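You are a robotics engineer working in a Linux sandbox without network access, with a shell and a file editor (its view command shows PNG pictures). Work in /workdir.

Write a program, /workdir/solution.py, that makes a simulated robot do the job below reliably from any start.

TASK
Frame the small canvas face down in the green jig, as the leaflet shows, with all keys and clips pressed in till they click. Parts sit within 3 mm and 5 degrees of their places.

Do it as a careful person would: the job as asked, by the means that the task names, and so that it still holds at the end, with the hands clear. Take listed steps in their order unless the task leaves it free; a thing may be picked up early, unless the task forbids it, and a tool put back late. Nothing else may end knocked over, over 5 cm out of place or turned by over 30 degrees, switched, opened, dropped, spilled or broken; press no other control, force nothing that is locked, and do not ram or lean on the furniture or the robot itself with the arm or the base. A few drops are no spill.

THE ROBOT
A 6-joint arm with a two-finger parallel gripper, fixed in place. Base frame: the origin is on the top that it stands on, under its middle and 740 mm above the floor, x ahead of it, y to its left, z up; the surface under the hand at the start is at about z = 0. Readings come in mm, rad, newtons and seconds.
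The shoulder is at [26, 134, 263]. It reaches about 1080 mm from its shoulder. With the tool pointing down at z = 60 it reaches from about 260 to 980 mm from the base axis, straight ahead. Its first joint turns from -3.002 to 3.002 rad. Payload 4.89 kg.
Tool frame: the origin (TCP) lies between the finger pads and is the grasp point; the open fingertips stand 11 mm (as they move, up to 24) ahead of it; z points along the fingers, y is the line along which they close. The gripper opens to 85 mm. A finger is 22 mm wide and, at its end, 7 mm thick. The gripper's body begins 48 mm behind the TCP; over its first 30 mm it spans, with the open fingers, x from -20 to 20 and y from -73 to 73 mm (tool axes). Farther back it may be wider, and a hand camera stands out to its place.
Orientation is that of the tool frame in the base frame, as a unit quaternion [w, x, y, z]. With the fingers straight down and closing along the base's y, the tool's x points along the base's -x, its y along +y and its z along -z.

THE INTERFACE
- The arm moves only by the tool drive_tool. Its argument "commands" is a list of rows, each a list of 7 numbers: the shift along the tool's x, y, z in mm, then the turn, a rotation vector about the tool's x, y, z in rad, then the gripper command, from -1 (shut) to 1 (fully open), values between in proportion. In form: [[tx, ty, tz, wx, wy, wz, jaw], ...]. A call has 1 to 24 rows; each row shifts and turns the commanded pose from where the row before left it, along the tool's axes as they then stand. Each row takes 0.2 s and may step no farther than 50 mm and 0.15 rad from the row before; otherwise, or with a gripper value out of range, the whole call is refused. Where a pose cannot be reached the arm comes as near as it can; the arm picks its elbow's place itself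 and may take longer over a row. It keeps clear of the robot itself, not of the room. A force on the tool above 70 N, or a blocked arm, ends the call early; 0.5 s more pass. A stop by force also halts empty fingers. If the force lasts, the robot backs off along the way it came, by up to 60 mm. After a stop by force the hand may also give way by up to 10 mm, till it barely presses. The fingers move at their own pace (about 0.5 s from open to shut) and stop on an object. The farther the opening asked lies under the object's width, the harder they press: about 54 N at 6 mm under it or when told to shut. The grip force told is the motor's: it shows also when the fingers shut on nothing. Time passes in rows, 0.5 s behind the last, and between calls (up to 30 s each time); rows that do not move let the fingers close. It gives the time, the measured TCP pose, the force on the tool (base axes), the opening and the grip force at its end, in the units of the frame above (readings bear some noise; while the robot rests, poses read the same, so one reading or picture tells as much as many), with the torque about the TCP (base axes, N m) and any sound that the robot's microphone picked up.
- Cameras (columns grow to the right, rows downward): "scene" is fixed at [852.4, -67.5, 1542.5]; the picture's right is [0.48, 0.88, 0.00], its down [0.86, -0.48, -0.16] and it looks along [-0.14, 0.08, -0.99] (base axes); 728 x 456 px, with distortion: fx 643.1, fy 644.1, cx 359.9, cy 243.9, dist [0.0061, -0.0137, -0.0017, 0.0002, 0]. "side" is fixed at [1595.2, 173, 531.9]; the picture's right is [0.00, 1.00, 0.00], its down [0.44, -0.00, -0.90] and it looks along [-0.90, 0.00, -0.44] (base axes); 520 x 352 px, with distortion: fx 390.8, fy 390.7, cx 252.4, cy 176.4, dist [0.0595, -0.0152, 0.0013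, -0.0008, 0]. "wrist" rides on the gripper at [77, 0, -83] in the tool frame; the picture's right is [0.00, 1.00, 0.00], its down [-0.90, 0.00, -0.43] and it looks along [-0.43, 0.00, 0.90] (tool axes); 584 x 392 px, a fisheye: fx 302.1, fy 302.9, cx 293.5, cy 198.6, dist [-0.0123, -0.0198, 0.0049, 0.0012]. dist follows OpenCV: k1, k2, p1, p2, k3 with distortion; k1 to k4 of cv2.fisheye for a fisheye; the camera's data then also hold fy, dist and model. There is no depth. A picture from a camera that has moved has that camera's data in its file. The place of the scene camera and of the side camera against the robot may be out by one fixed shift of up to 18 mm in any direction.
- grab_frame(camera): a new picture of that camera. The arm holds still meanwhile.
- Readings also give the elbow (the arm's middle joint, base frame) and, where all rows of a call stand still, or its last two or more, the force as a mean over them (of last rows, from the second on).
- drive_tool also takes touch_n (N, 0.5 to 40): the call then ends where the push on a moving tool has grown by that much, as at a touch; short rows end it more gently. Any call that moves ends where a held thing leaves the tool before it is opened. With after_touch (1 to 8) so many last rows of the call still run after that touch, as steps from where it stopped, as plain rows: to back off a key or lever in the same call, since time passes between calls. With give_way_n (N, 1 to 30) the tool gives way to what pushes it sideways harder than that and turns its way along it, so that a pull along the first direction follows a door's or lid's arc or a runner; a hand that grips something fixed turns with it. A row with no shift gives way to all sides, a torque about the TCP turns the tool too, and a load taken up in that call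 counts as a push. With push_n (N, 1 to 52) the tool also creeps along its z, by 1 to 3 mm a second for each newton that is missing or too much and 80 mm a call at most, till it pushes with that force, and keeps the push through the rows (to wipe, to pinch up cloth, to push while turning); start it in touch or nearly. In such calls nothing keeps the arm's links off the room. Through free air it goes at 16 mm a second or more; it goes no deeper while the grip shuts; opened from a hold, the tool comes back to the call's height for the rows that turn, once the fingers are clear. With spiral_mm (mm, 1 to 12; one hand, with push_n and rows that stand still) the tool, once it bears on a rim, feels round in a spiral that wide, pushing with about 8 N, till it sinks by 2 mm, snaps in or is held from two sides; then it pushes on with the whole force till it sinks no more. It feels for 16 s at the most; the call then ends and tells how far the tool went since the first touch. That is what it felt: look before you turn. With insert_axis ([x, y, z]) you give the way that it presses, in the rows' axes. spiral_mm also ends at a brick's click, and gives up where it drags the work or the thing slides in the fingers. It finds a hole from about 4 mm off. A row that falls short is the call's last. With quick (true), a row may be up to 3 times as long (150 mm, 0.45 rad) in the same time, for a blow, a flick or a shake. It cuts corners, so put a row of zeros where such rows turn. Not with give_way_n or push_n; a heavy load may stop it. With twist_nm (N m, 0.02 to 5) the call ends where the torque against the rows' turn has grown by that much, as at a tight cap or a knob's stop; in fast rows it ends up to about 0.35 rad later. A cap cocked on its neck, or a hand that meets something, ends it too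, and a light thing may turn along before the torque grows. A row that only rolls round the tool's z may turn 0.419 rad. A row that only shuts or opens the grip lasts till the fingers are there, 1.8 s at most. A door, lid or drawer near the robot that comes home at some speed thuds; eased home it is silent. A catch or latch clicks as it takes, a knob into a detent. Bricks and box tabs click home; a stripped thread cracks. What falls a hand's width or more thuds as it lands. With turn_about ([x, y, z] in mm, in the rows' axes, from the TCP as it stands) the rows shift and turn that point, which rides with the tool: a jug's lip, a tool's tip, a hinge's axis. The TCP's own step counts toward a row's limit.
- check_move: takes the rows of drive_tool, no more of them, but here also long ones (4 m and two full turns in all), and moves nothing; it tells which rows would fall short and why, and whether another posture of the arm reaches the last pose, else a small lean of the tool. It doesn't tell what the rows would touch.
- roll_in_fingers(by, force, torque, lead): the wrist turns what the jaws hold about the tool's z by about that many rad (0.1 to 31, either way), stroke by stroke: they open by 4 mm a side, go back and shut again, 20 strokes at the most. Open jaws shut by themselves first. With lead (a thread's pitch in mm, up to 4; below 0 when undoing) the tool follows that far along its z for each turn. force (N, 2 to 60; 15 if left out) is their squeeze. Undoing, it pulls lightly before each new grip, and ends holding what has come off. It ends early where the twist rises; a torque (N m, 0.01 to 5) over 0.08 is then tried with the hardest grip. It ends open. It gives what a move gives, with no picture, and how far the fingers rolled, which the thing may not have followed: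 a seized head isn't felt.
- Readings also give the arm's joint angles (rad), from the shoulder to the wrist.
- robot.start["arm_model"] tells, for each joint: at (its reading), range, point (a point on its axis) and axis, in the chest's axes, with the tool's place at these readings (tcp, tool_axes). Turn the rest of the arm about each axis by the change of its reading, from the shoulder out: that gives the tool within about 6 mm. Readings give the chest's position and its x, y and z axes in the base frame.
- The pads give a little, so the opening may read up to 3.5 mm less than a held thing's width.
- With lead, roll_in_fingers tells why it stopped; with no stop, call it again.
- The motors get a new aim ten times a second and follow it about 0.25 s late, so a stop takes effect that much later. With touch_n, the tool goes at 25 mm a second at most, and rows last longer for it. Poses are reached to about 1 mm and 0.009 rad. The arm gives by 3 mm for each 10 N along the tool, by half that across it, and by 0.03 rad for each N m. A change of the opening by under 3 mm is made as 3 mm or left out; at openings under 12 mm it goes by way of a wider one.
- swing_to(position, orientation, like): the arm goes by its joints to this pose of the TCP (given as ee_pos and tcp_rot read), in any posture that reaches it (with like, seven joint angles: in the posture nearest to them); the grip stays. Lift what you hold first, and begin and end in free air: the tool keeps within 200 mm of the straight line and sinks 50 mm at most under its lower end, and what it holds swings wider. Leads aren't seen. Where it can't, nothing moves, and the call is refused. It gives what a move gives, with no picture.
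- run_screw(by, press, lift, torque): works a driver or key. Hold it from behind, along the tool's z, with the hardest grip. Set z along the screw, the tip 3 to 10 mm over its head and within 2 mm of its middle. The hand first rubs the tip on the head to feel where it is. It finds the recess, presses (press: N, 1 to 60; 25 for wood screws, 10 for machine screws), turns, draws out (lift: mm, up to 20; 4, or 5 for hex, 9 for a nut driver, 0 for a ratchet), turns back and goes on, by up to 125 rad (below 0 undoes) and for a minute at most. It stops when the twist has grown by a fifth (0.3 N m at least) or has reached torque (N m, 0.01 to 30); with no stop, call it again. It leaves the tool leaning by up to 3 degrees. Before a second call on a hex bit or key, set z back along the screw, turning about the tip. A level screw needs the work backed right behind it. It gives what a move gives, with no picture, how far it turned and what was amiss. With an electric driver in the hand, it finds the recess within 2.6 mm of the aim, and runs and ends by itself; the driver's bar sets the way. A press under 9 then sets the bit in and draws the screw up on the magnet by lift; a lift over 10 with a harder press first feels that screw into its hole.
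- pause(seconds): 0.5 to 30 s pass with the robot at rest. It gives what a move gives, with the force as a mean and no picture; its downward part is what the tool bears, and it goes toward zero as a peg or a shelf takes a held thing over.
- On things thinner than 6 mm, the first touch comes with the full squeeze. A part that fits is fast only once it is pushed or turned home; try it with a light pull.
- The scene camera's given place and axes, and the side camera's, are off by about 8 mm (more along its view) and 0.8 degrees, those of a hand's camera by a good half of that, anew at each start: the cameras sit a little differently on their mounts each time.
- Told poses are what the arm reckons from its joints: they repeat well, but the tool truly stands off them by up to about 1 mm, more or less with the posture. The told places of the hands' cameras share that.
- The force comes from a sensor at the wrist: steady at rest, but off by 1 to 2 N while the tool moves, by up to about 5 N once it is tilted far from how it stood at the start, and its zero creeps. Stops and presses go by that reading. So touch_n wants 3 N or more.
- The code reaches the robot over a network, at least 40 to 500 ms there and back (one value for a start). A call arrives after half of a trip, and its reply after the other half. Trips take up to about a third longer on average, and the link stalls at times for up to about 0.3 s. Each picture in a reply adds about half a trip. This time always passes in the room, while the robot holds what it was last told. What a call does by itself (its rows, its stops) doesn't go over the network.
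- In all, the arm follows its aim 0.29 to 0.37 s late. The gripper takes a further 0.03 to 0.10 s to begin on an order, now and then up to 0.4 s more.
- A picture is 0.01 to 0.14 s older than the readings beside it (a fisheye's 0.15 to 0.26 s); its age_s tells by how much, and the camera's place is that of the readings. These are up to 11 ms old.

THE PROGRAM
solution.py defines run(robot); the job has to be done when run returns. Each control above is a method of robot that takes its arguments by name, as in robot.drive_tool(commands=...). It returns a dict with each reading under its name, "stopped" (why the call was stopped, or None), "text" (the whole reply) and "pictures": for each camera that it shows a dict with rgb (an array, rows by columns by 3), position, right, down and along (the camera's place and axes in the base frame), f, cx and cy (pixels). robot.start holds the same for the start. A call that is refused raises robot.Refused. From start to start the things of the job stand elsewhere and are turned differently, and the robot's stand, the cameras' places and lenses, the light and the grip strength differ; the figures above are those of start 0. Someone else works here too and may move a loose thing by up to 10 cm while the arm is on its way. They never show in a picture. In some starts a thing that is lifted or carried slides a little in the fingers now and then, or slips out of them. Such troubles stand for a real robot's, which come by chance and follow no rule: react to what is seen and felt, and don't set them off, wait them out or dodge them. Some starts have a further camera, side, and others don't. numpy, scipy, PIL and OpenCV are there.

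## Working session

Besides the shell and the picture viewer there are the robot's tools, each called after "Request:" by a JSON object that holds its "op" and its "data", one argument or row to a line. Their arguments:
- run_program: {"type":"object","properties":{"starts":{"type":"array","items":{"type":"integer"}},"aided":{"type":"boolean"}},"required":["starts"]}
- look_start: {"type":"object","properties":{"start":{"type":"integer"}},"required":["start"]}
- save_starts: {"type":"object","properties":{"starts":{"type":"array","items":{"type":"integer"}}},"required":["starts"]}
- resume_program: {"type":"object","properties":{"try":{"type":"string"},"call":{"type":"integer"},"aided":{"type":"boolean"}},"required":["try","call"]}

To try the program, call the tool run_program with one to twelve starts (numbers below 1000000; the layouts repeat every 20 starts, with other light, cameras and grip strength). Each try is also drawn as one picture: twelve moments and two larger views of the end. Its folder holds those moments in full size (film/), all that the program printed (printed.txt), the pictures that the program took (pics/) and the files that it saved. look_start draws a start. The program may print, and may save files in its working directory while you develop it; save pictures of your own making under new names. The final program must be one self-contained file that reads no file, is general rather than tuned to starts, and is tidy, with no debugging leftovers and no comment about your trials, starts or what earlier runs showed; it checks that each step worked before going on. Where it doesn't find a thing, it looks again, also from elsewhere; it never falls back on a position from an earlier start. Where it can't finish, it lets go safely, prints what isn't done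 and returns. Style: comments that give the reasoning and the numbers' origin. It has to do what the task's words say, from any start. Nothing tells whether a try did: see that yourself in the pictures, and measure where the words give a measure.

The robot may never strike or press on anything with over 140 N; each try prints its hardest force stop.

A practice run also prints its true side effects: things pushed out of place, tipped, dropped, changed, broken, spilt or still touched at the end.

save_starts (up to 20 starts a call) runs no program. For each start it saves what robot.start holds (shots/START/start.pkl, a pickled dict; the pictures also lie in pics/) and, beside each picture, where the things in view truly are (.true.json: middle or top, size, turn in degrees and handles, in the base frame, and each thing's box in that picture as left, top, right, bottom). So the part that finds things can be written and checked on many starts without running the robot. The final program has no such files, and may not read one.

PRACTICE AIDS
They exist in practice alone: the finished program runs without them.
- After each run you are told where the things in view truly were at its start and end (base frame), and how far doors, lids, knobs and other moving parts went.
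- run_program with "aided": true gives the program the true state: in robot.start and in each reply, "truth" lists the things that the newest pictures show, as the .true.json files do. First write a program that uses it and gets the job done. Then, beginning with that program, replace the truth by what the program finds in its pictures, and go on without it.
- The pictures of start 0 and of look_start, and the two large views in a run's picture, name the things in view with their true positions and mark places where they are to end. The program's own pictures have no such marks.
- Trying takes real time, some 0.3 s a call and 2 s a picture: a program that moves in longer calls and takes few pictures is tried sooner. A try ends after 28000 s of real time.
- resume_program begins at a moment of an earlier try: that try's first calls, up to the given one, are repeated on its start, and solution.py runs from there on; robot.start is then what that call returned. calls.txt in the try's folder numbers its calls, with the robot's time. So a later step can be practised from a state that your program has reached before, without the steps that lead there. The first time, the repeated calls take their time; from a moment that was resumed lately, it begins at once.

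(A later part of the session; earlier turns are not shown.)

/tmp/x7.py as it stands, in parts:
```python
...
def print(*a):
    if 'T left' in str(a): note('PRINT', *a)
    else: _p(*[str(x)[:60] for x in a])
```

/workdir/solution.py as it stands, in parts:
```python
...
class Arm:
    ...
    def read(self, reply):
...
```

Request:
{"op": "run_program", "data": {
  "starts": [174,175,176,177,178,179,180,181,182,247]
}}

```text
start 174: the program ran to its end; ended at 1408 s after 883 calls; force stops 0; side effects: none; picture: runs/084_start174/film.png
truly, at the start (base frame, mm): long frame moulding middle [337.0, 269.0, 12.0], turned 176.0 degrees; short frame moulding middle [335.0, 104.0, 12.0], turned 180.0 degrees; long frame moulding middle [335.0, 167.0, 12.0], turned -1.0 degrees; short frame moulding middle [405.0, 23.0, 12.0], turned -11.0 degrees; small canvas middle [386.0, 933.0, 9.0], turned -1.0 degrees; dovetail key middle [177.0, 670.0, 8.0], turned -50.0 degrees; canvas clip middle [267.0, 789.0, 7.0], turned 78.0 degrees; dovetail key middle [35.0, 739.0, 8.0], turned -170.0 degrees; canvas clip middle [97.0, 861.0, 7.0], turned 154.0 degrees; dovetail key middle [128.0, 707.0, 8.0], turned 149.0 degrees; canvas clip middle [211.0, 740.0, 7.0], turned -101.0 degrees; dovetail key middle [429.0, 765.0, 8.0], turned 89.0 degrees; canvas clip middle [139.0, 555.0, 7.0], turned 61.0 degrees; leaflet middle [-4.0, 480.0, 133.0], turned 91.0 degrees; proof sheet middle [-450.0, 500.0, 160.0], its own corners [[-345.0, 649.0, 160.0], [-555.0, 649.0, 160.0], [-555.0, 352.0, 160.0], [-345.0, 352.0, 160.0]], 100% lying open
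truly, at the end (base frame, mm): long frame moulding middle [240.0, 500.0, 24.0], turned -90.0 degrees; short frame moulding middle [345.0, 366.0, 24.0], turned 0.0 degrees; long frame moulding middle [449.0, 500.0, 24.0], turned 90.0 degrees; short frame moulding middle [345.0, 635.0, 24.0], turned 180.0 degrees; small canvas middle [344.0, 499.0, 27.0], turned -90.0 degrees; dovetail key middle [453.0, 638.0, 28.0], turned 90.0 degrees; canvas clip middle [345.0, 374.0, 37.0], turned -1.0 degrees; dovetail key middle [237.0, 362.0, 28.0], turned -91.0 degrees; canvas clip middle [345.0, 626.0, 37.0], turned 180.0 degrees; dovetail key middle [237.0, 638.0, 28.0], turned 180.0 degrees; canvas clip middle [249.0, 500.0, 37.0], turned -92.0 degrees; dovetail key middle [453.0, 362.0, 28.0], turned 0.0 degrees; canvas clip middle [441.0, 500.0, 37.0], turned 90.0 degrees; leaflet middle [-4.0, 480.0, 133.0], turned 91.0 degrees; clip holder middle [170.0, 860.0, 8.0], turned 90.0 degrees
trying again: stopped in row 11: the held thing left the tool; the commanded pose is now the measured one
the canvas is framed

start 175: the program ran to its end; ended at 1737 s after 1119 calls; force stops 0; side effects: none; picture: runs/084_start175/film.png
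truly, at the start (base frame, mm): long frame moulding middle [397.0, -14.0, 12.0], turned 129.0 degrees; short frame moulding middle [335.0, -175.0, 12.0], turned 127.0 degrees; long frame moulding middle [404.0, -133.0, 12.0], turned -46.0 degrees; short frame moulding middle [259.0, -264.0, 12.0], turned -28.0 degrees; small canvas middle [913.0, 327.0, 9.0], turned 39.0 degrees; dovetail key middle [809.0, 464.0, 8.0], turned 96.0 degrees; canvas clip middle [569.0, 348.0, 7.0], turned -99.0 degrees; dovetail key middle [879.0, 576.0, 8.0], turned 123.0 degrees; canvas clip middle [789.0, 221.0, 7.0], turned -120.0 degrees; dovetail key middle [850.0, 144.0, 8.0], turned -17.0 degrees; canvas clip middle [581.0, 575.0, 7.0], turned -160.0 degrees; dovetail key middle [585.0, 451.0, 8.0], turned -129.0 degrees; canvas clip middle [502.0, 301.0, 7.0], turned 24.0 degrees; leaflet middle [298.0, 316.0, 133.0], turned 45.0 degrees; clip holder middle [728.0, 488.0, 8.0], turned 45.0 degrees
truly, at the end (base frame, mm): long frame moulding middle [524.0, 184.0, 24.0], turned -135.0 degrees; short frame moulding middle [503.0, 15.0, 24.0], turned -45.0 degrees; long frame moulding middle [672.0, 36.0, 24.0], turned 45.0 degrees; short frame moulding middle [693.0, 205.0, 24.0], turned 135.0 degrees; small canvas middle [598.0, 111.0, 27.0], turned -135.0 degrees; dovetail key middle [772.0, 131.0, 28.0], turned 46.0 degrees; canvas clip middle [687.0, 199.0, 37.0], turned 134.0 degrees; dovetail key middle [424.0, 89.0, 28.0], turned 45.0 degrees; canvas clip middle [530.0, 178.0, 37.0], turned -135.0 degrees; dovetail key middle [577.0, -63.0, 28.0], turned -45.0 degrees; canvas clip middle [509.0, 21.0, 37.0], turned -46.0 degrees; dovetail key middle [619.0, 284.0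, 28.0], turned 135.0 degrees; canvas clip middle [666.0, 42.0, 37.0], turned 43.0 degrees; leaflet middle [296.0, 318.0, 133.0], turned 44.0 degrees; clip holder middle [728.0, 488.0, 8.0], turned 45.0 degrees
trying again: stopped in row 7: the held thing left the tool; the commanded pose is now the measured one
trying again: stopped in row 5: the held thing left the tool; the commanded pose is now the measured one
trying again: a clip was not where it had been
the canvas is framed

start 176: the program ran to its end; ended at 1304 s after 967 calls; force stops 0; side effects: none; picture: runs/084_start176/film.png
truly, at the start (base frame, mm): long frame moulding middle [372.0, 155.0, 12.0], turned -4.0 degrees; short frame moulding middle [353.0, 11.0, 12.0], turned -176.0 degrees; long frame moulding middle [334.0, 80.0, 12.0], turned 0.0 degrees; short frame moulding middle [369.0, -111.0, 12.0], turned 4.0 degrees; small canvas middle [426.0, 773.0, 9.0], turned 96.0 degrees; dovetail key middle [129.0, 453.0, 8.0], turned -39.0 degrees; canvas clip middle [127.0, 622.0, 7.0], turned 47.0 degrees; dovetail key middle [280.0, 619.0, 8.0], turned -26.0 degrees; canvas clip middle [376.0, 586.0, 9.0], turned 70.0 degrees; dovetail key middle [128.0, 935.0, 8.0], turned 0.0 degrees; canvas clip middle [36.0, 673.0, 7.0], turned -63.0 degrees; dovetail key middle [107.0, 891.0, 8.0], turned 6.0 degrees; canvas clip middle [257.0, 737.0, 7.0], turned 13.0 degrees; leaflet middle [-14.0, 406.0, 133.0], turned 90.0 degrees
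truly, at the end (base frame, mm): long frame moulding middle [450.0, 401.0, 24.0], turned 90.0 degrees; short frame moulding middle [345.0, 266.0, 24.0], turned 0.0 degrees; long frame moulding middle [240.0, 401.0, 24.0], turned -90.0 degrees; short frame moulding middle [345.0, 535.0, 24.0], turned 180.0 degrees; small canvas middle [346.0, 401.0, 27.0], turned 90.0 degrees; dovetail key middle [453.0, 263.0, 28.0], turned 0.0 degrees; canvas clip middle [345.0, 526.0, 37.0], turned -179.0 degrees; dovetail key middle [237.0, 538.0, 28.0], turned 0.0 degrees; canvas clip middle [345.0, 275.0, 37.0], turned 0.0 degrees; dovetail key middle [453.0, 539.0, 28.0], turned 90.0 degrees; canvas clip middle [249.0, 400.0, 37.0], turned -91.0 degrees; dovetail key middle [237.0, 263.0, 28.0], turned 90.0 degrees; canvas clip middle [441.0, 401.0, 37.0], turned 90.0 degrees; leaflet middle [-17.0, 407.0, 133.0], turned 90.0 degrees; clip holder middle [170.0, 760.0, 8.0], turned 90.0 degrees
trying again: stopped in row 18: the held thing left the tool; the commanded pose is now the measured one
the canvas is framed

start 177: the program ran to its end; ended at 1806 s after 1011 calls; force stops 0; side effects: none; picture: runs/084_start177/film.png
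truly, at the start (base frame, mm): long frame moulding middle [399.0, -10.0, 12.0], turned 128.0 degrees; short frame moulding middle [321.0, -163.0, 12.0], turned 141.0 degrees; long frame moulding middle [292.0, -23.0, 12.0], turned -44.0 degrees; short frame moulding middle [241.0, -222.0, 12.0], turned -54.0 degrees; small canvas middle [927.0, 317.0, 9.0], turned 46.0 degrees; dovetail key middle [859.0, 562.0, 8.0], turned 133.0 degrees; canvas clip middle [847.0, 468.0, 7.0], turned -16.0 degrees; dovetail key middle [518.0, 317.0, 8.0], turned -118.0 degrees; canvas clip middle [726.0, 337.0, 7.0], turned -110.0 degrees; dovetail key middle [905.0, 594.0, 8.0], turned 166.0 degrees; canvas clip middle [606.0, 497.0, 7.0], turned -175.0 degrees; dovetail key middle [595.0, 394.0, 8.0], turned -48.0 degrees; canvas clip middle [718.0, 617.0, 7.0], turned 172.0 degrees; leaflet middle [325.0, 320.0, 133.0], turned 43.0 degrees
truly, at the end (base frame, mm): long frame moulding middle [524.0, 184.0, 24.0], turned -135.0 degrees; short frame moulding middle [693.0, 205.0, 24.0], turned 135.0 degrees; long frame moulding middle [672.0, 36.0, 24.0], turned 45.0 degrees; short frame moulding middle [503.0, 14.0, 24.0], turned -45.0 degrees; small canvas middle [597.0, 109.0, 27.0], turned 45.0 degrees; dovetail key middle [772.0, 131.0, 28.0], turned -134.0 degrees; canvas clip middle [509.0, 20.0, 37.0], turned -45.0 degrees; dovetail key middle [577.0, -65.0, 28.0], turned 136.0 degrees; canvas clip middle [530.0, 178.0, 37.0], turned -135.0 degrees; dovetail key middle [424.0, 88.0, 28.0], turned -135.0 degrees; canvas clip middle [666.0, 42.0, 37.0], turned 46.0 degrees; dovetail key middle [619.0, 284.0, 28.0], turned -45.0 degrees; canvas clip middle [687.0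, 199.0, 37.0], turned 135.0 degrees; leaflet middle [323.0, 322.0, 133.0], turned 42.0 degrees; clip holder middle [728.0, 488.0, 8.0], turned 45.0 degrees
trying again: a key cannot be taken where it lies
the canvas is framed

start 178: the program ran to its end; ended at 2415 s after 1377 calls; force stops 0; side effects: none; picture: runs/084_start178/film.png
truly, at the start (base frame, mm): long frame moulding middle [369.0, -65.0, 12.0], turned 127.0 degrees; short frame moulding middle [263.0, -192.0, 12.0], turned 133.0 degrees; long frame moulding middle [344.0, -169.0, 12.0], turned -44.0 degrees; short frame moulding middle [238.0, -271.0, 12.0], turned -50.0 degrees; small canvas middle [840.0, 291.0, 9.0], turned -124.0 degrees; dovetail key middle [518.0, 257.0, 8.0], turned 93.0 degrees; canvas clip middle [904.0, 519.0, 7.0], turned -160.0 degrees; dovetail key middle [525.0, 456.0, 8.0], turned -113.0 degrees; canvas clip middle [507.0, 311.0, 7.0], turned -35.0 degrees; dovetail key middle [646.0, 319.0, 8.0], turned 116.0 degrees; canvas clip middle [947.0, 466.0, 7.0], turned -106.0 degrees; dovetail key middle [486.0, 397.0, 8.0], turned 169.0 degrees; canvas clip middle [706.0, 610.0, 7.0], turned 21.0 degrees; leaflet middle [309.0, 259.0, 133.0], turned 47.0 degrees; clip holder middle [693.0, 453.0, 8.0], turned 45.0 degrees
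truly, at the end (base frame, mm): long frame moulding middle [488.0, 148.0, 24.0], turned -135.0 degrees; short frame moulding middle [467.0, -20.0, 24.0], turned -45.0 degrees; long frame moulding middle [636.0, 1.0, 24.0], turned 45.0 degrees; short frame moulding middle [658.0, 170.0, 24.0], turned 135.0 degrees; small canvas middle [563.0, 75.0, 27.0], turned -135.0 degrees; dovetail key middle [388.0, 53.0, 28.0], turned 45.0 degrees; canvas clip middle [630.0, 7.0, 37.0], turned 45.0 degrees; dovetail key middle [541.0, -99.0, 28.0], turned 136.0 degrees; canvas clip middle [494.0, 143.0, 37.0], turned -135.0 degrees; dovetail key middle [737.0, 96.0, 28.0], turned 45.0 degrees; canvas clip middle [473.0, -14.0, 37.0], turned -44.0 degrees; dovetail key middle [584.0, 249.0, 28.0], turned 135.0 degrees; canvas clip middle [652.0, 164.0, 37.0], turned 136.0 degrees; leaflet middle [308.0, 259.0, 133.0], turned 46.0 degrees; clip holder middle [693.0, 453.0, 8.0], turned 45.0 degrees
trying again: stopped in row 13: the held thing left the tool; the commanded pose is now the measured one
trying again: the fingers met something beside a key
trying again: stopped in row 18: the held thing left the tool; the commanded pose is now the measured one
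trying again: a key was not where it had been
trying again: a key was not where it had been
trying again: stopped in row 10: the held thing left the tool; the commanded pose is now the measured one
trying again: a clip was not where it had been
trying again: the jaws did not close on a clip as they should
trying again: a clip has slipped in the fingers
trying again: a clip was not where it had been
trying again: the jaws did not close on a clip as they should
trying again: a clip was not where it had been
trying again: stopped in row 4: the held thing left the tool; the commanded pose is now the measured one
the canvas is framed

start 179: the program ran to its end; ended at 1226 s after 748 calls; force stops 0; side effects: none; picture: runs/084_start179/film.png
truly, at the start (base frame, mm): long frame moulding middle [439.0, -44.0, 12.0], turned 138.0 degrees; short frame moulding middle [263.0, -116.0, 12.0], turned 135.0 degrees; long frame moulding middle [339.0, -94.0, 12.0], turned -47.0 degrees; short frame moulding middle [237.0, -251.0, 12.0], turned -31.0 degrees; small canvas middle [934.0, 397.0, 9.0], turned 59.0 degrees; dovetail key middle [517.0, 382.0, 8.0], turned -85.0 degrees; canvas clip middle [513.0, 565.0, 7.0], turned 9.0 degrees; dovetail key middle [677.0, 317.0, 8.0], turned -49.0 degrees; canvas clip middle [713.0, 379.0, 7.0], turned -111.0 degrees; dovetail key middle [588.0, 640.0, 8.0], turned 0.0 degrees; canvas clip middle [652.0, 639.0, 7.0], turned -43.0 degrees; dovetail key middle [832.0, 256.0, 8.0], turned -43.0 degrees; canvas clip middle [795.0, 225.0, 7.0], turned 11.0 degrees
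truly, at the end (base frame, mm): long frame moulding middle [488.0, 219.0, 24.0], turned -135.0 degrees; short frame moulding middle [467.0, 50.0, 24.0], turned -45.0 degrees; long frame moulding middle [636.0, 71.0, 24.0], turned 45.0 degrees; short frame moulding middle [658.0, 240.0, 24.0], turned 135.0 degrees; small canvas middle [562.0, 145.0, 27.0], turned 45.0 degrees; dovetail key middle [540.0, -29.0, 28.0], turned 135.0 degrees; canvas clip middle [652.0, 234.0, 37.0], turned 136.0 degrees; dovetail key middle [388.0, 124.0, 28.0], turned 44.0 degrees; canvas clip middle [494.0, 213.0, 37.0], turned -132.0 degrees; dovetail key middle [584.0, 319.0, 28.0], turned -45.0 degrees; canvas clip middle [630.0, 77.0, 37.0], turned 47.0 degrees; dovetail key middle [737.0, 166.0, 28.0], turned 44.0 degrees; canvas clip middle [473.0, 56.0, 37.0], turned -47.0 degrees; leaflet middle [301.0, 406.0, 133.0], turned 45.0 degrees; clip holder middle [693.0, 523.0, 8.0], turned 45.0 degrees
the canvas is framed

start 180: the program ran to its end; ended at 1408 s after 1001 calls; force stops 0; side effects: none; picture: runs/084_start180/film.png
truly, at the start (base frame, mm): long frame moulding middle [391.0, -26.0, 12.0], turned 136.0 degrees; short frame moulding middle [298.0, -134.0, 12.0], turned 134.0 degrees; long frame moulding middle [387.0, -135.0, 12.0], turned -46.0 degrees; short frame moulding middle [267.0, -258.0, 12.0], turned -25.0 degrees; small canvas middle [940.0, 392.0, 9.0], turned -121.0 degrees; dovetail key middle [782.0, 244.0, 8.0], turned -44.0 degrees; canvas clip middle [482.0, 278.0, 7.0], turned -42.0 degrees; dovetail key middle [807.0, 645.0, 8.0], turned 75.0 degrees; canvas clip middle [686.0, 357.0, 7.0], turned -128.0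 degrees; dovetail key middle [816.0, 212.0, 8.0], turned 86.0 degrees; canvas clip middle [594.0, 388.0, 7.0], turned 110.0 degrees; dovetail key middle [610.0, 496.0, 8.0], turned 46.0 degrees; canvas clip middle [561.0, 464.0, 7.0], turned -150.0 degrees; leaflet middle [310.0, 310.0, 133.0], turned 48.0 degrees; clip holder middle [728.0, 488.0, 8.0], turned 45.0 degrees
truly, at the end (base frame, mm): long frame moulding middle [523.0, 183.0, 24.0], turned -135.0 degrees; short frame moulding middle [502.0, 15.0, 24.0], turned -45.0 degrees; long frame moulding middle [672.0, 36.0, 24.0], turned 45.0 degrees; short frame moulding middle [693.0, 205.0, 24.0], turned 135.0 degrees; small canvas middle [597.0, 109.0, 27.0], turned -135.0 degrees; dovetail key middle [619.0, 283.0, 28.0], turned -45.0 degrees; canvas clip middle [508.0, 20.0, 37.0], turned -47.0 degrees; dovetail key middle [423.0, 89.0, 28.0], turned 45.0 degrees; canvas clip middle [666.0, 42.0, 37.0], turned 43.0 degrees; dovetail key middle [576.0, -64.0, 28.0], turned -44.0 degrees; canvas clip middle [687.0, 199.0, 37.0], turned 135.0 degrees; dovetail key middle [772.0, 131.0, 28.0], turned 45.0 degrees; canvas clip middle [529.0, 177.0, 37.0], turned -136.0 degrees; leaflet middle [307.0, 312.0, 133.0], turned 47.0 degrees
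trying again: a clip was not where it had been
trying again: a clip was not where it had been
the canvas is framed

start 181: the program ran to its end; ended at 1133 s after 859 calls; force stops 0; side effects: none; picture: runs/084_start181/film.png
truly, at the start (base frame, mm): long frame moulding middle [392.0, -24.0, 12.0], turned 141.0 degrees; short frame moulding middle [331.0, -181.0, 12.0], turned 136.0 degrees; long frame moulding middle [345.0, -98.0, 12.0], turned -42.0 degrees; short frame moulding middle [276.0, -253.0, 12.0], turned -35.0 degrees; small canvas middle [886.0, 344.0, 9.0], turned 44.0 degrees; dovetail key middle [693.0, 319.0, 8.0], turned 103.0 degrees; canvas clip middle [662.0, 358.0, 7.0], turned 154.0 degrees; dovetail key middle [737.0, 271.0, 8.0], turned 137.0 degrees; canvas clip middle [955.0, 524.0, 7.0], turned -43.0 degrees; dovetail key middle [605.0, 370.0, 8.0], turned 84.0 degrees; canvas clip middle [636.0, 527.0, 7.0], turned -133.0 degrees; dovetail key middle [826.0, 623.0, 8.0], turned 102.0 degrees; canvas clip middle [501.0, 332.0, 7.0], turned -67.0 degrees; leaflet middle [337.0, 370.0, 133.0], turned 45.0 degrees; proof sheet middle [35.0, 672.0, 160.0], its own corners [[214.0, 703.0, 160.0], [66.0, 851.0, 160.0], [-144.0, 641.0, 160.0], [4.0, 493.0, 160.0]], 100% lying open
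truly, at the end (base frame, mm): long frame moulding middle [524.0, 184.0, 24.0], turned -135.0 degrees; short frame moulding middle [693.0, 205.0, 24.0], turned 135.0 degrees; long frame moulding middle [672.0, 36.0, 24.0], turned 45.0 degrees; short frame moulding middle [503.0, 15.0, 24.0], turned -45.0 degrees; small canvas middle [597.0, 109.0, 27.0], turned 45.0 degrees; dovetail key middle [577.0, -64.0, 28.0], turned -45.0 degrees; canvas clip middle [687.0, 199.0, 37.0], turned 133.0 degrees; dovetail key middle [619.0, 284.0, 28.0], turned 135.0 degrees; canvas clip middle [509.0, 20.0, 37.0], turned -46.0 degrees; dovetail key middle [772.0, 131.0, 28.0], turned 45.0 degrees; canvas clip middle [530.0, 178.0, 37.0], turned -135.0 degrees; dovetail key middle [424.0, 89.0, 28.0], turned 44.0 degrees; canvas clip middle [666.0, 42.0, 37.0], turned 47.0 degrees; leaflet middle [336.0, 372.0, 133.0], turned 45.0 degrees; clip holder middle [728.0, 488.0, 8.0], turned 45.0 degrees
the canvas is framed

start 182: the program ran to its end; ended at 1489 s after 1003 calls; force stops 0; side effects: none; picture: runs/084_start182/film.png
truly, at the start (base frame, mm): long frame moulding middle [396.0, -88.0, 12.0], turned 139.0 degrees; short frame moulding middle [273.0, -205.0, 12.0], turned -44.0 degrees; long frame moulding middle [306.0, -115.0, 12.0], turned -42.0 degrees; short frame moulding middle [252.0, -322.0, 12.0], turned -46.0 degrees; small canvas middle [864.0, 339.0, 9.0], turned 139.0 degrees; dovetail key middle [703.0, 279.0, 8.0], turned -150.0 degrees; canvas clip middle [523.0, 416.0, 7.0], turned -67.0 degrees; dovetail key middle [857.0, 163.0, 8.0], turned -45.0 degrees; canvas clip middle [546.0, 543.0, 7.0], turned 34.0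 degrees; dovetail key middle [458.0, 228.0, 8.0], turned 167.0 degrees; canvas clip middle [772.0, 594.0, 7.0], turned 73.0 degrees; dovetail key middle [558.0, 456.0, 8.0], turned -53.0 degrees; canvas clip middle [596.0, 343.0, 7.0], turned 177.0 degrees; leaflet middle [279.0, 229.0, 133.0], turned 54.0 degrees; mounted print middle [69.0, 607.0, 56.0], turned 137.0 degrees; proof sheet middle [0.0, 636.0, 160.0], its own corners [[179.0, 667.0, 160.0], [31.0, 816.0, 160.0], [-179.0, 606.0, 160.0], [-31.0, 457.0, 160.0]], 100% lying open
truly, at the end (base frame, mm): long frame moulding middle [489.0, 149.0, 24.0], turned -135.0 degrees; short frame moulding middle [468.0, -21.0, 24.0], turned -45.0 degrees; long frame moulding middle [636.0, 0.0, 24.0], turned 45.0 degrees; short frame moulding middle [657.0, 169.0, 24.0], turned 135.0 degrees; small canvas middle [562.0, 75.0, 27.0], turned 45.0 degrees; dovetail key middle [736.0, 95.0, 28.0], turned -135.0 degrees; canvas clip middle [495.0, 142.0, 37.0], turned -136.0 degrees; dovetail key middle [584.0, 248.0, 28.0], turned -46.0 degrees; canvas clip middle [630.0, 6.0, 37.0], turned 46.0 degrees; dovetail key middle [541.0, -100.0, 28.0], turned 135.0 degrees; canvas clip middle [474.0, -15.0, 37.0], turned -43.0 degrees; dovetail key middle [389.0, 53.0, 28.0], turned 45.0 degrees; canvas clip middle [651.0, 163.0, 37.0], turned 134.0 degrees; leaflet middle [278.0, 230.0, 133.0], turned 54.0 degrees; clip holder middle [693.0, 453.0, 8.0], turned 45.0 degrees
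trying again: stopped in row 9: the held thing left the tool; the commanded pose is now the measured one
trying again: there is no better place for the leaflet
trying again: there is no better place for the leaflet
the canvas is framed

start 247: the program ran to its end; ended at 1103 s after 818 calls; force stops 0; side effects: none; picture: runs/084_start247/film.png
truly, at the start (base frame, mm): long frame moulding middle [356.0, 168.0, 12.0], turned -173.0 degrees; short frame moulding middle [339.0, -2.0, 12.0], turned 179.0 degrees; long frame moulding middle [379.0, 75.0, 12.0], turned -6.0 degrees; short frame moulding middle [379.0, -104.0, 12.0], turned -16.0 degrees; small canvas middle [401.0, 809.0, 9.0], turned 91.0 degrees; dovetail key middle [477.0, 635.0, 8.0], turned -69.0 degrees; canvas clip middle [149.0, 414.0, 7.0], turned -80.0 degrees; dovetail key middle [279.0, 799.0, 8.0], turned 97.0 degrees; canvas clip middle [53.0, 695.0, 7.0], turned -40.0 degrees; dovetail key middle [153.0, 566.0, 8.0], turned -16.0 degrees; canvas clip middle [173.0, 744.0, 17.0], turned 74.0 degrees; dovetail key middle [209.0, 833.0, 8.0], turned -75.0 degrees; canvas clip middle [292.0, 618.0, 7.0], turned -93.0 degrees
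truly, at the end (base frame, mm): long frame moulding middle [241.0, 400.0, 24.0], turned -90.0 degrees; short frame moulding middle [346.0, 265.0, 24.0], turned 0.0 degrees; long frame moulding middle [450.0, 400.0, 24.0], turned 90.0 degrees; short frame moulding middle [346.0, 535.0, 24.0], turned -180.0 degrees; small canvas middle [345.0, 400.0, 27.0], turned 90.0 degrees; dovetail key middle [454.0, 262.0, 28.0], turned 179.0 degrees; canvas clip middle [442.0, 400.0, 37.0], turned 90.0 degrees; dovetail key middle [454.0, 538.0, 28.0], turned 90.0 degrees; canvas clip middle [346.0, 274.0, 37.0], turned 0.0 degrees; dovetail key middle [238.0, 538.0, 28.0], turned 0.0 degrees; canvas clip middle [250.0, 400.0, 37.0], turned -90.0 degrees; dovetail key middle [238.0, 262.0, 28.0], turned -90.0 degrees; canvas clip middle [346.0, 526.0, 37.0], turned 179.0 degrees; leaflet middle [-13.0, 416.0, 133.0], turned 90.0 degrees; clip holder middle [153.0, 748.0, 8.0], turned 90.0 degrees
the canvas is framed
```

View /workdir/runs/084_start178/film.png

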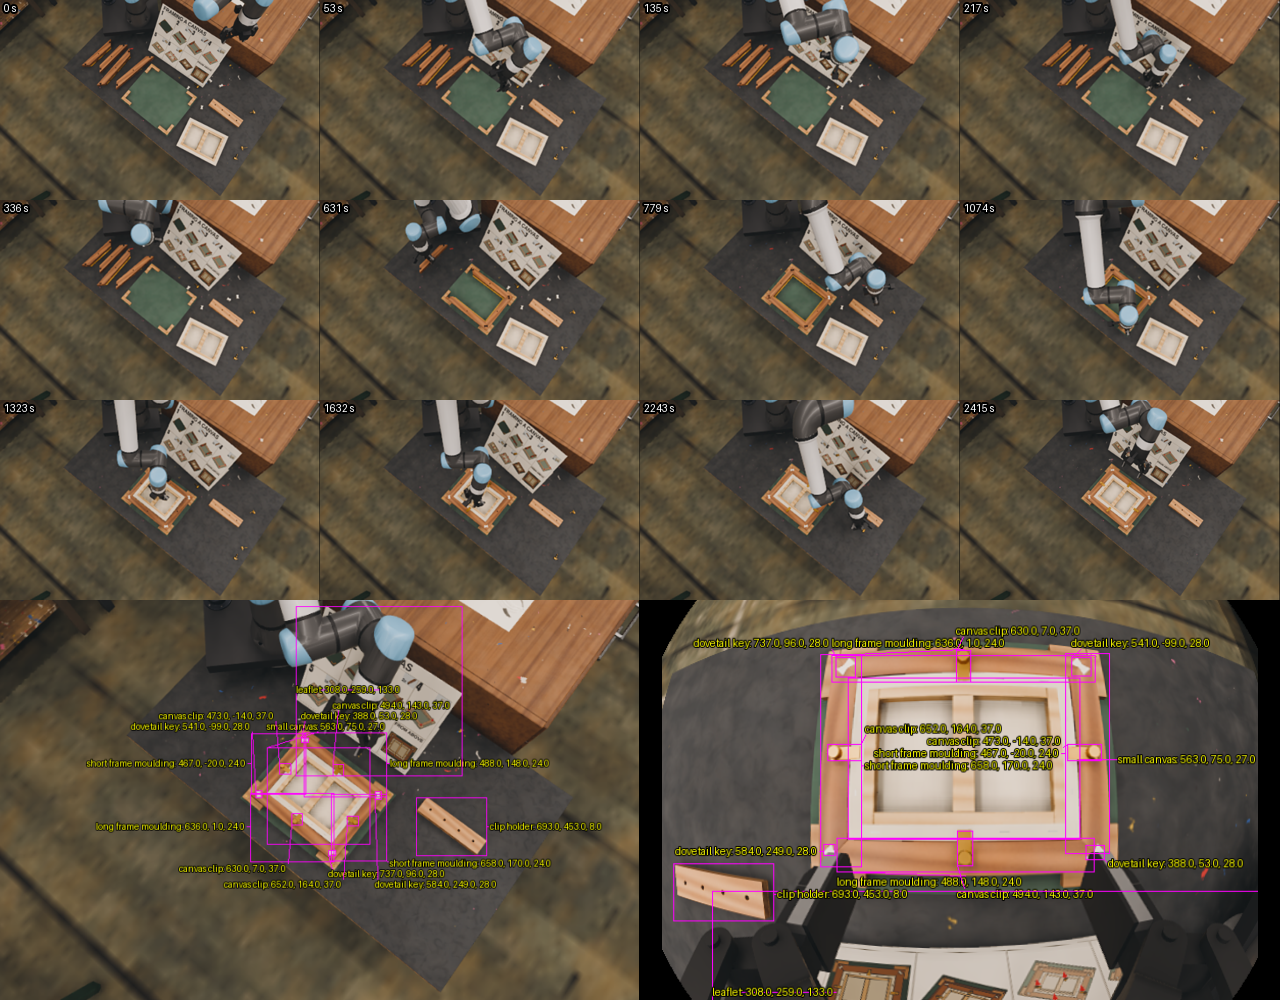

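```bash
cd /workdir && cmp solution.py runs/084_start178/solution.py && cmp solution.py runs/080_start162/solution.py && echo "final file = tested file"; cat runs/080_*/printed.txt runs/084_*/printed.txt | sed -E 's/stopped in row [0-9]+: //' | cut -c1-70 | sort | uniq -c | sort -rn; grep -l "left the tool" runs/080_*/printed.txt runs/084_*/printed.txt | wc -l; tail -15 solution.py
```

```text
final file = tested file
     20 the canvas is framed
     12 trying again: the held thing left the tool; the commanded pose is now 
      9 trying again: a clip was not where it had been
      4 trying again: there is no better place for the leaflet
      3 trying again: the jaws did not close on a clip as they should
      2 trying again: a key was not where it had been
      1 trying again: the force on the tool passed its limit at 70 N (the read
      1 trying again: the fingers met something beside a key
      1 trying again: a short moulding did not go into its place
      1 trying again: a long moulding was not where it had been
      1 trying again: a key cannot be taken where it lies
      1 trying again: a clip has slipped in the fingers
      1 trying again: a canvas did not go into its place
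8
            self.look(self.jig[:3, 3], 360)


def run(robot):
    framer = Framer(robot)
    try:
        framer.assemble()
    except TROUBLES as trouble:
        print("giving up:", trouble)
    try:
        framer.withdraw()
    except TROUBLES as trouble:
        print("the hand stays where it is:", trouble)
    missing = [seat.kind.name for seat in framer.seats if not seat.done or seat.kind.small and not seat.fast]
    print("not done: " + ", ".join(missing) if missing else "the canvas is framed")
```

```bash
cd /workdir && cmp solution.py /tmp/final_080.py && echo identical && python3 -c "import ast;ast.parse(open('solution.py').read());print('parses')" && wc -l solution.py && grep -nE "open\(|truth|pickle|imwrite|imread|\.save\(" solution.py | head
```

```text
identical
parses
2592 solution.py
2230:        if plan or not self.seat_is_open(part, seat, boxes):
2234:    def seat_is_open(self, part, seat, boxes):
2245:            return self.can_take(part, boxes, rough) and self.seat_is_open(part, seat, boxes)
```

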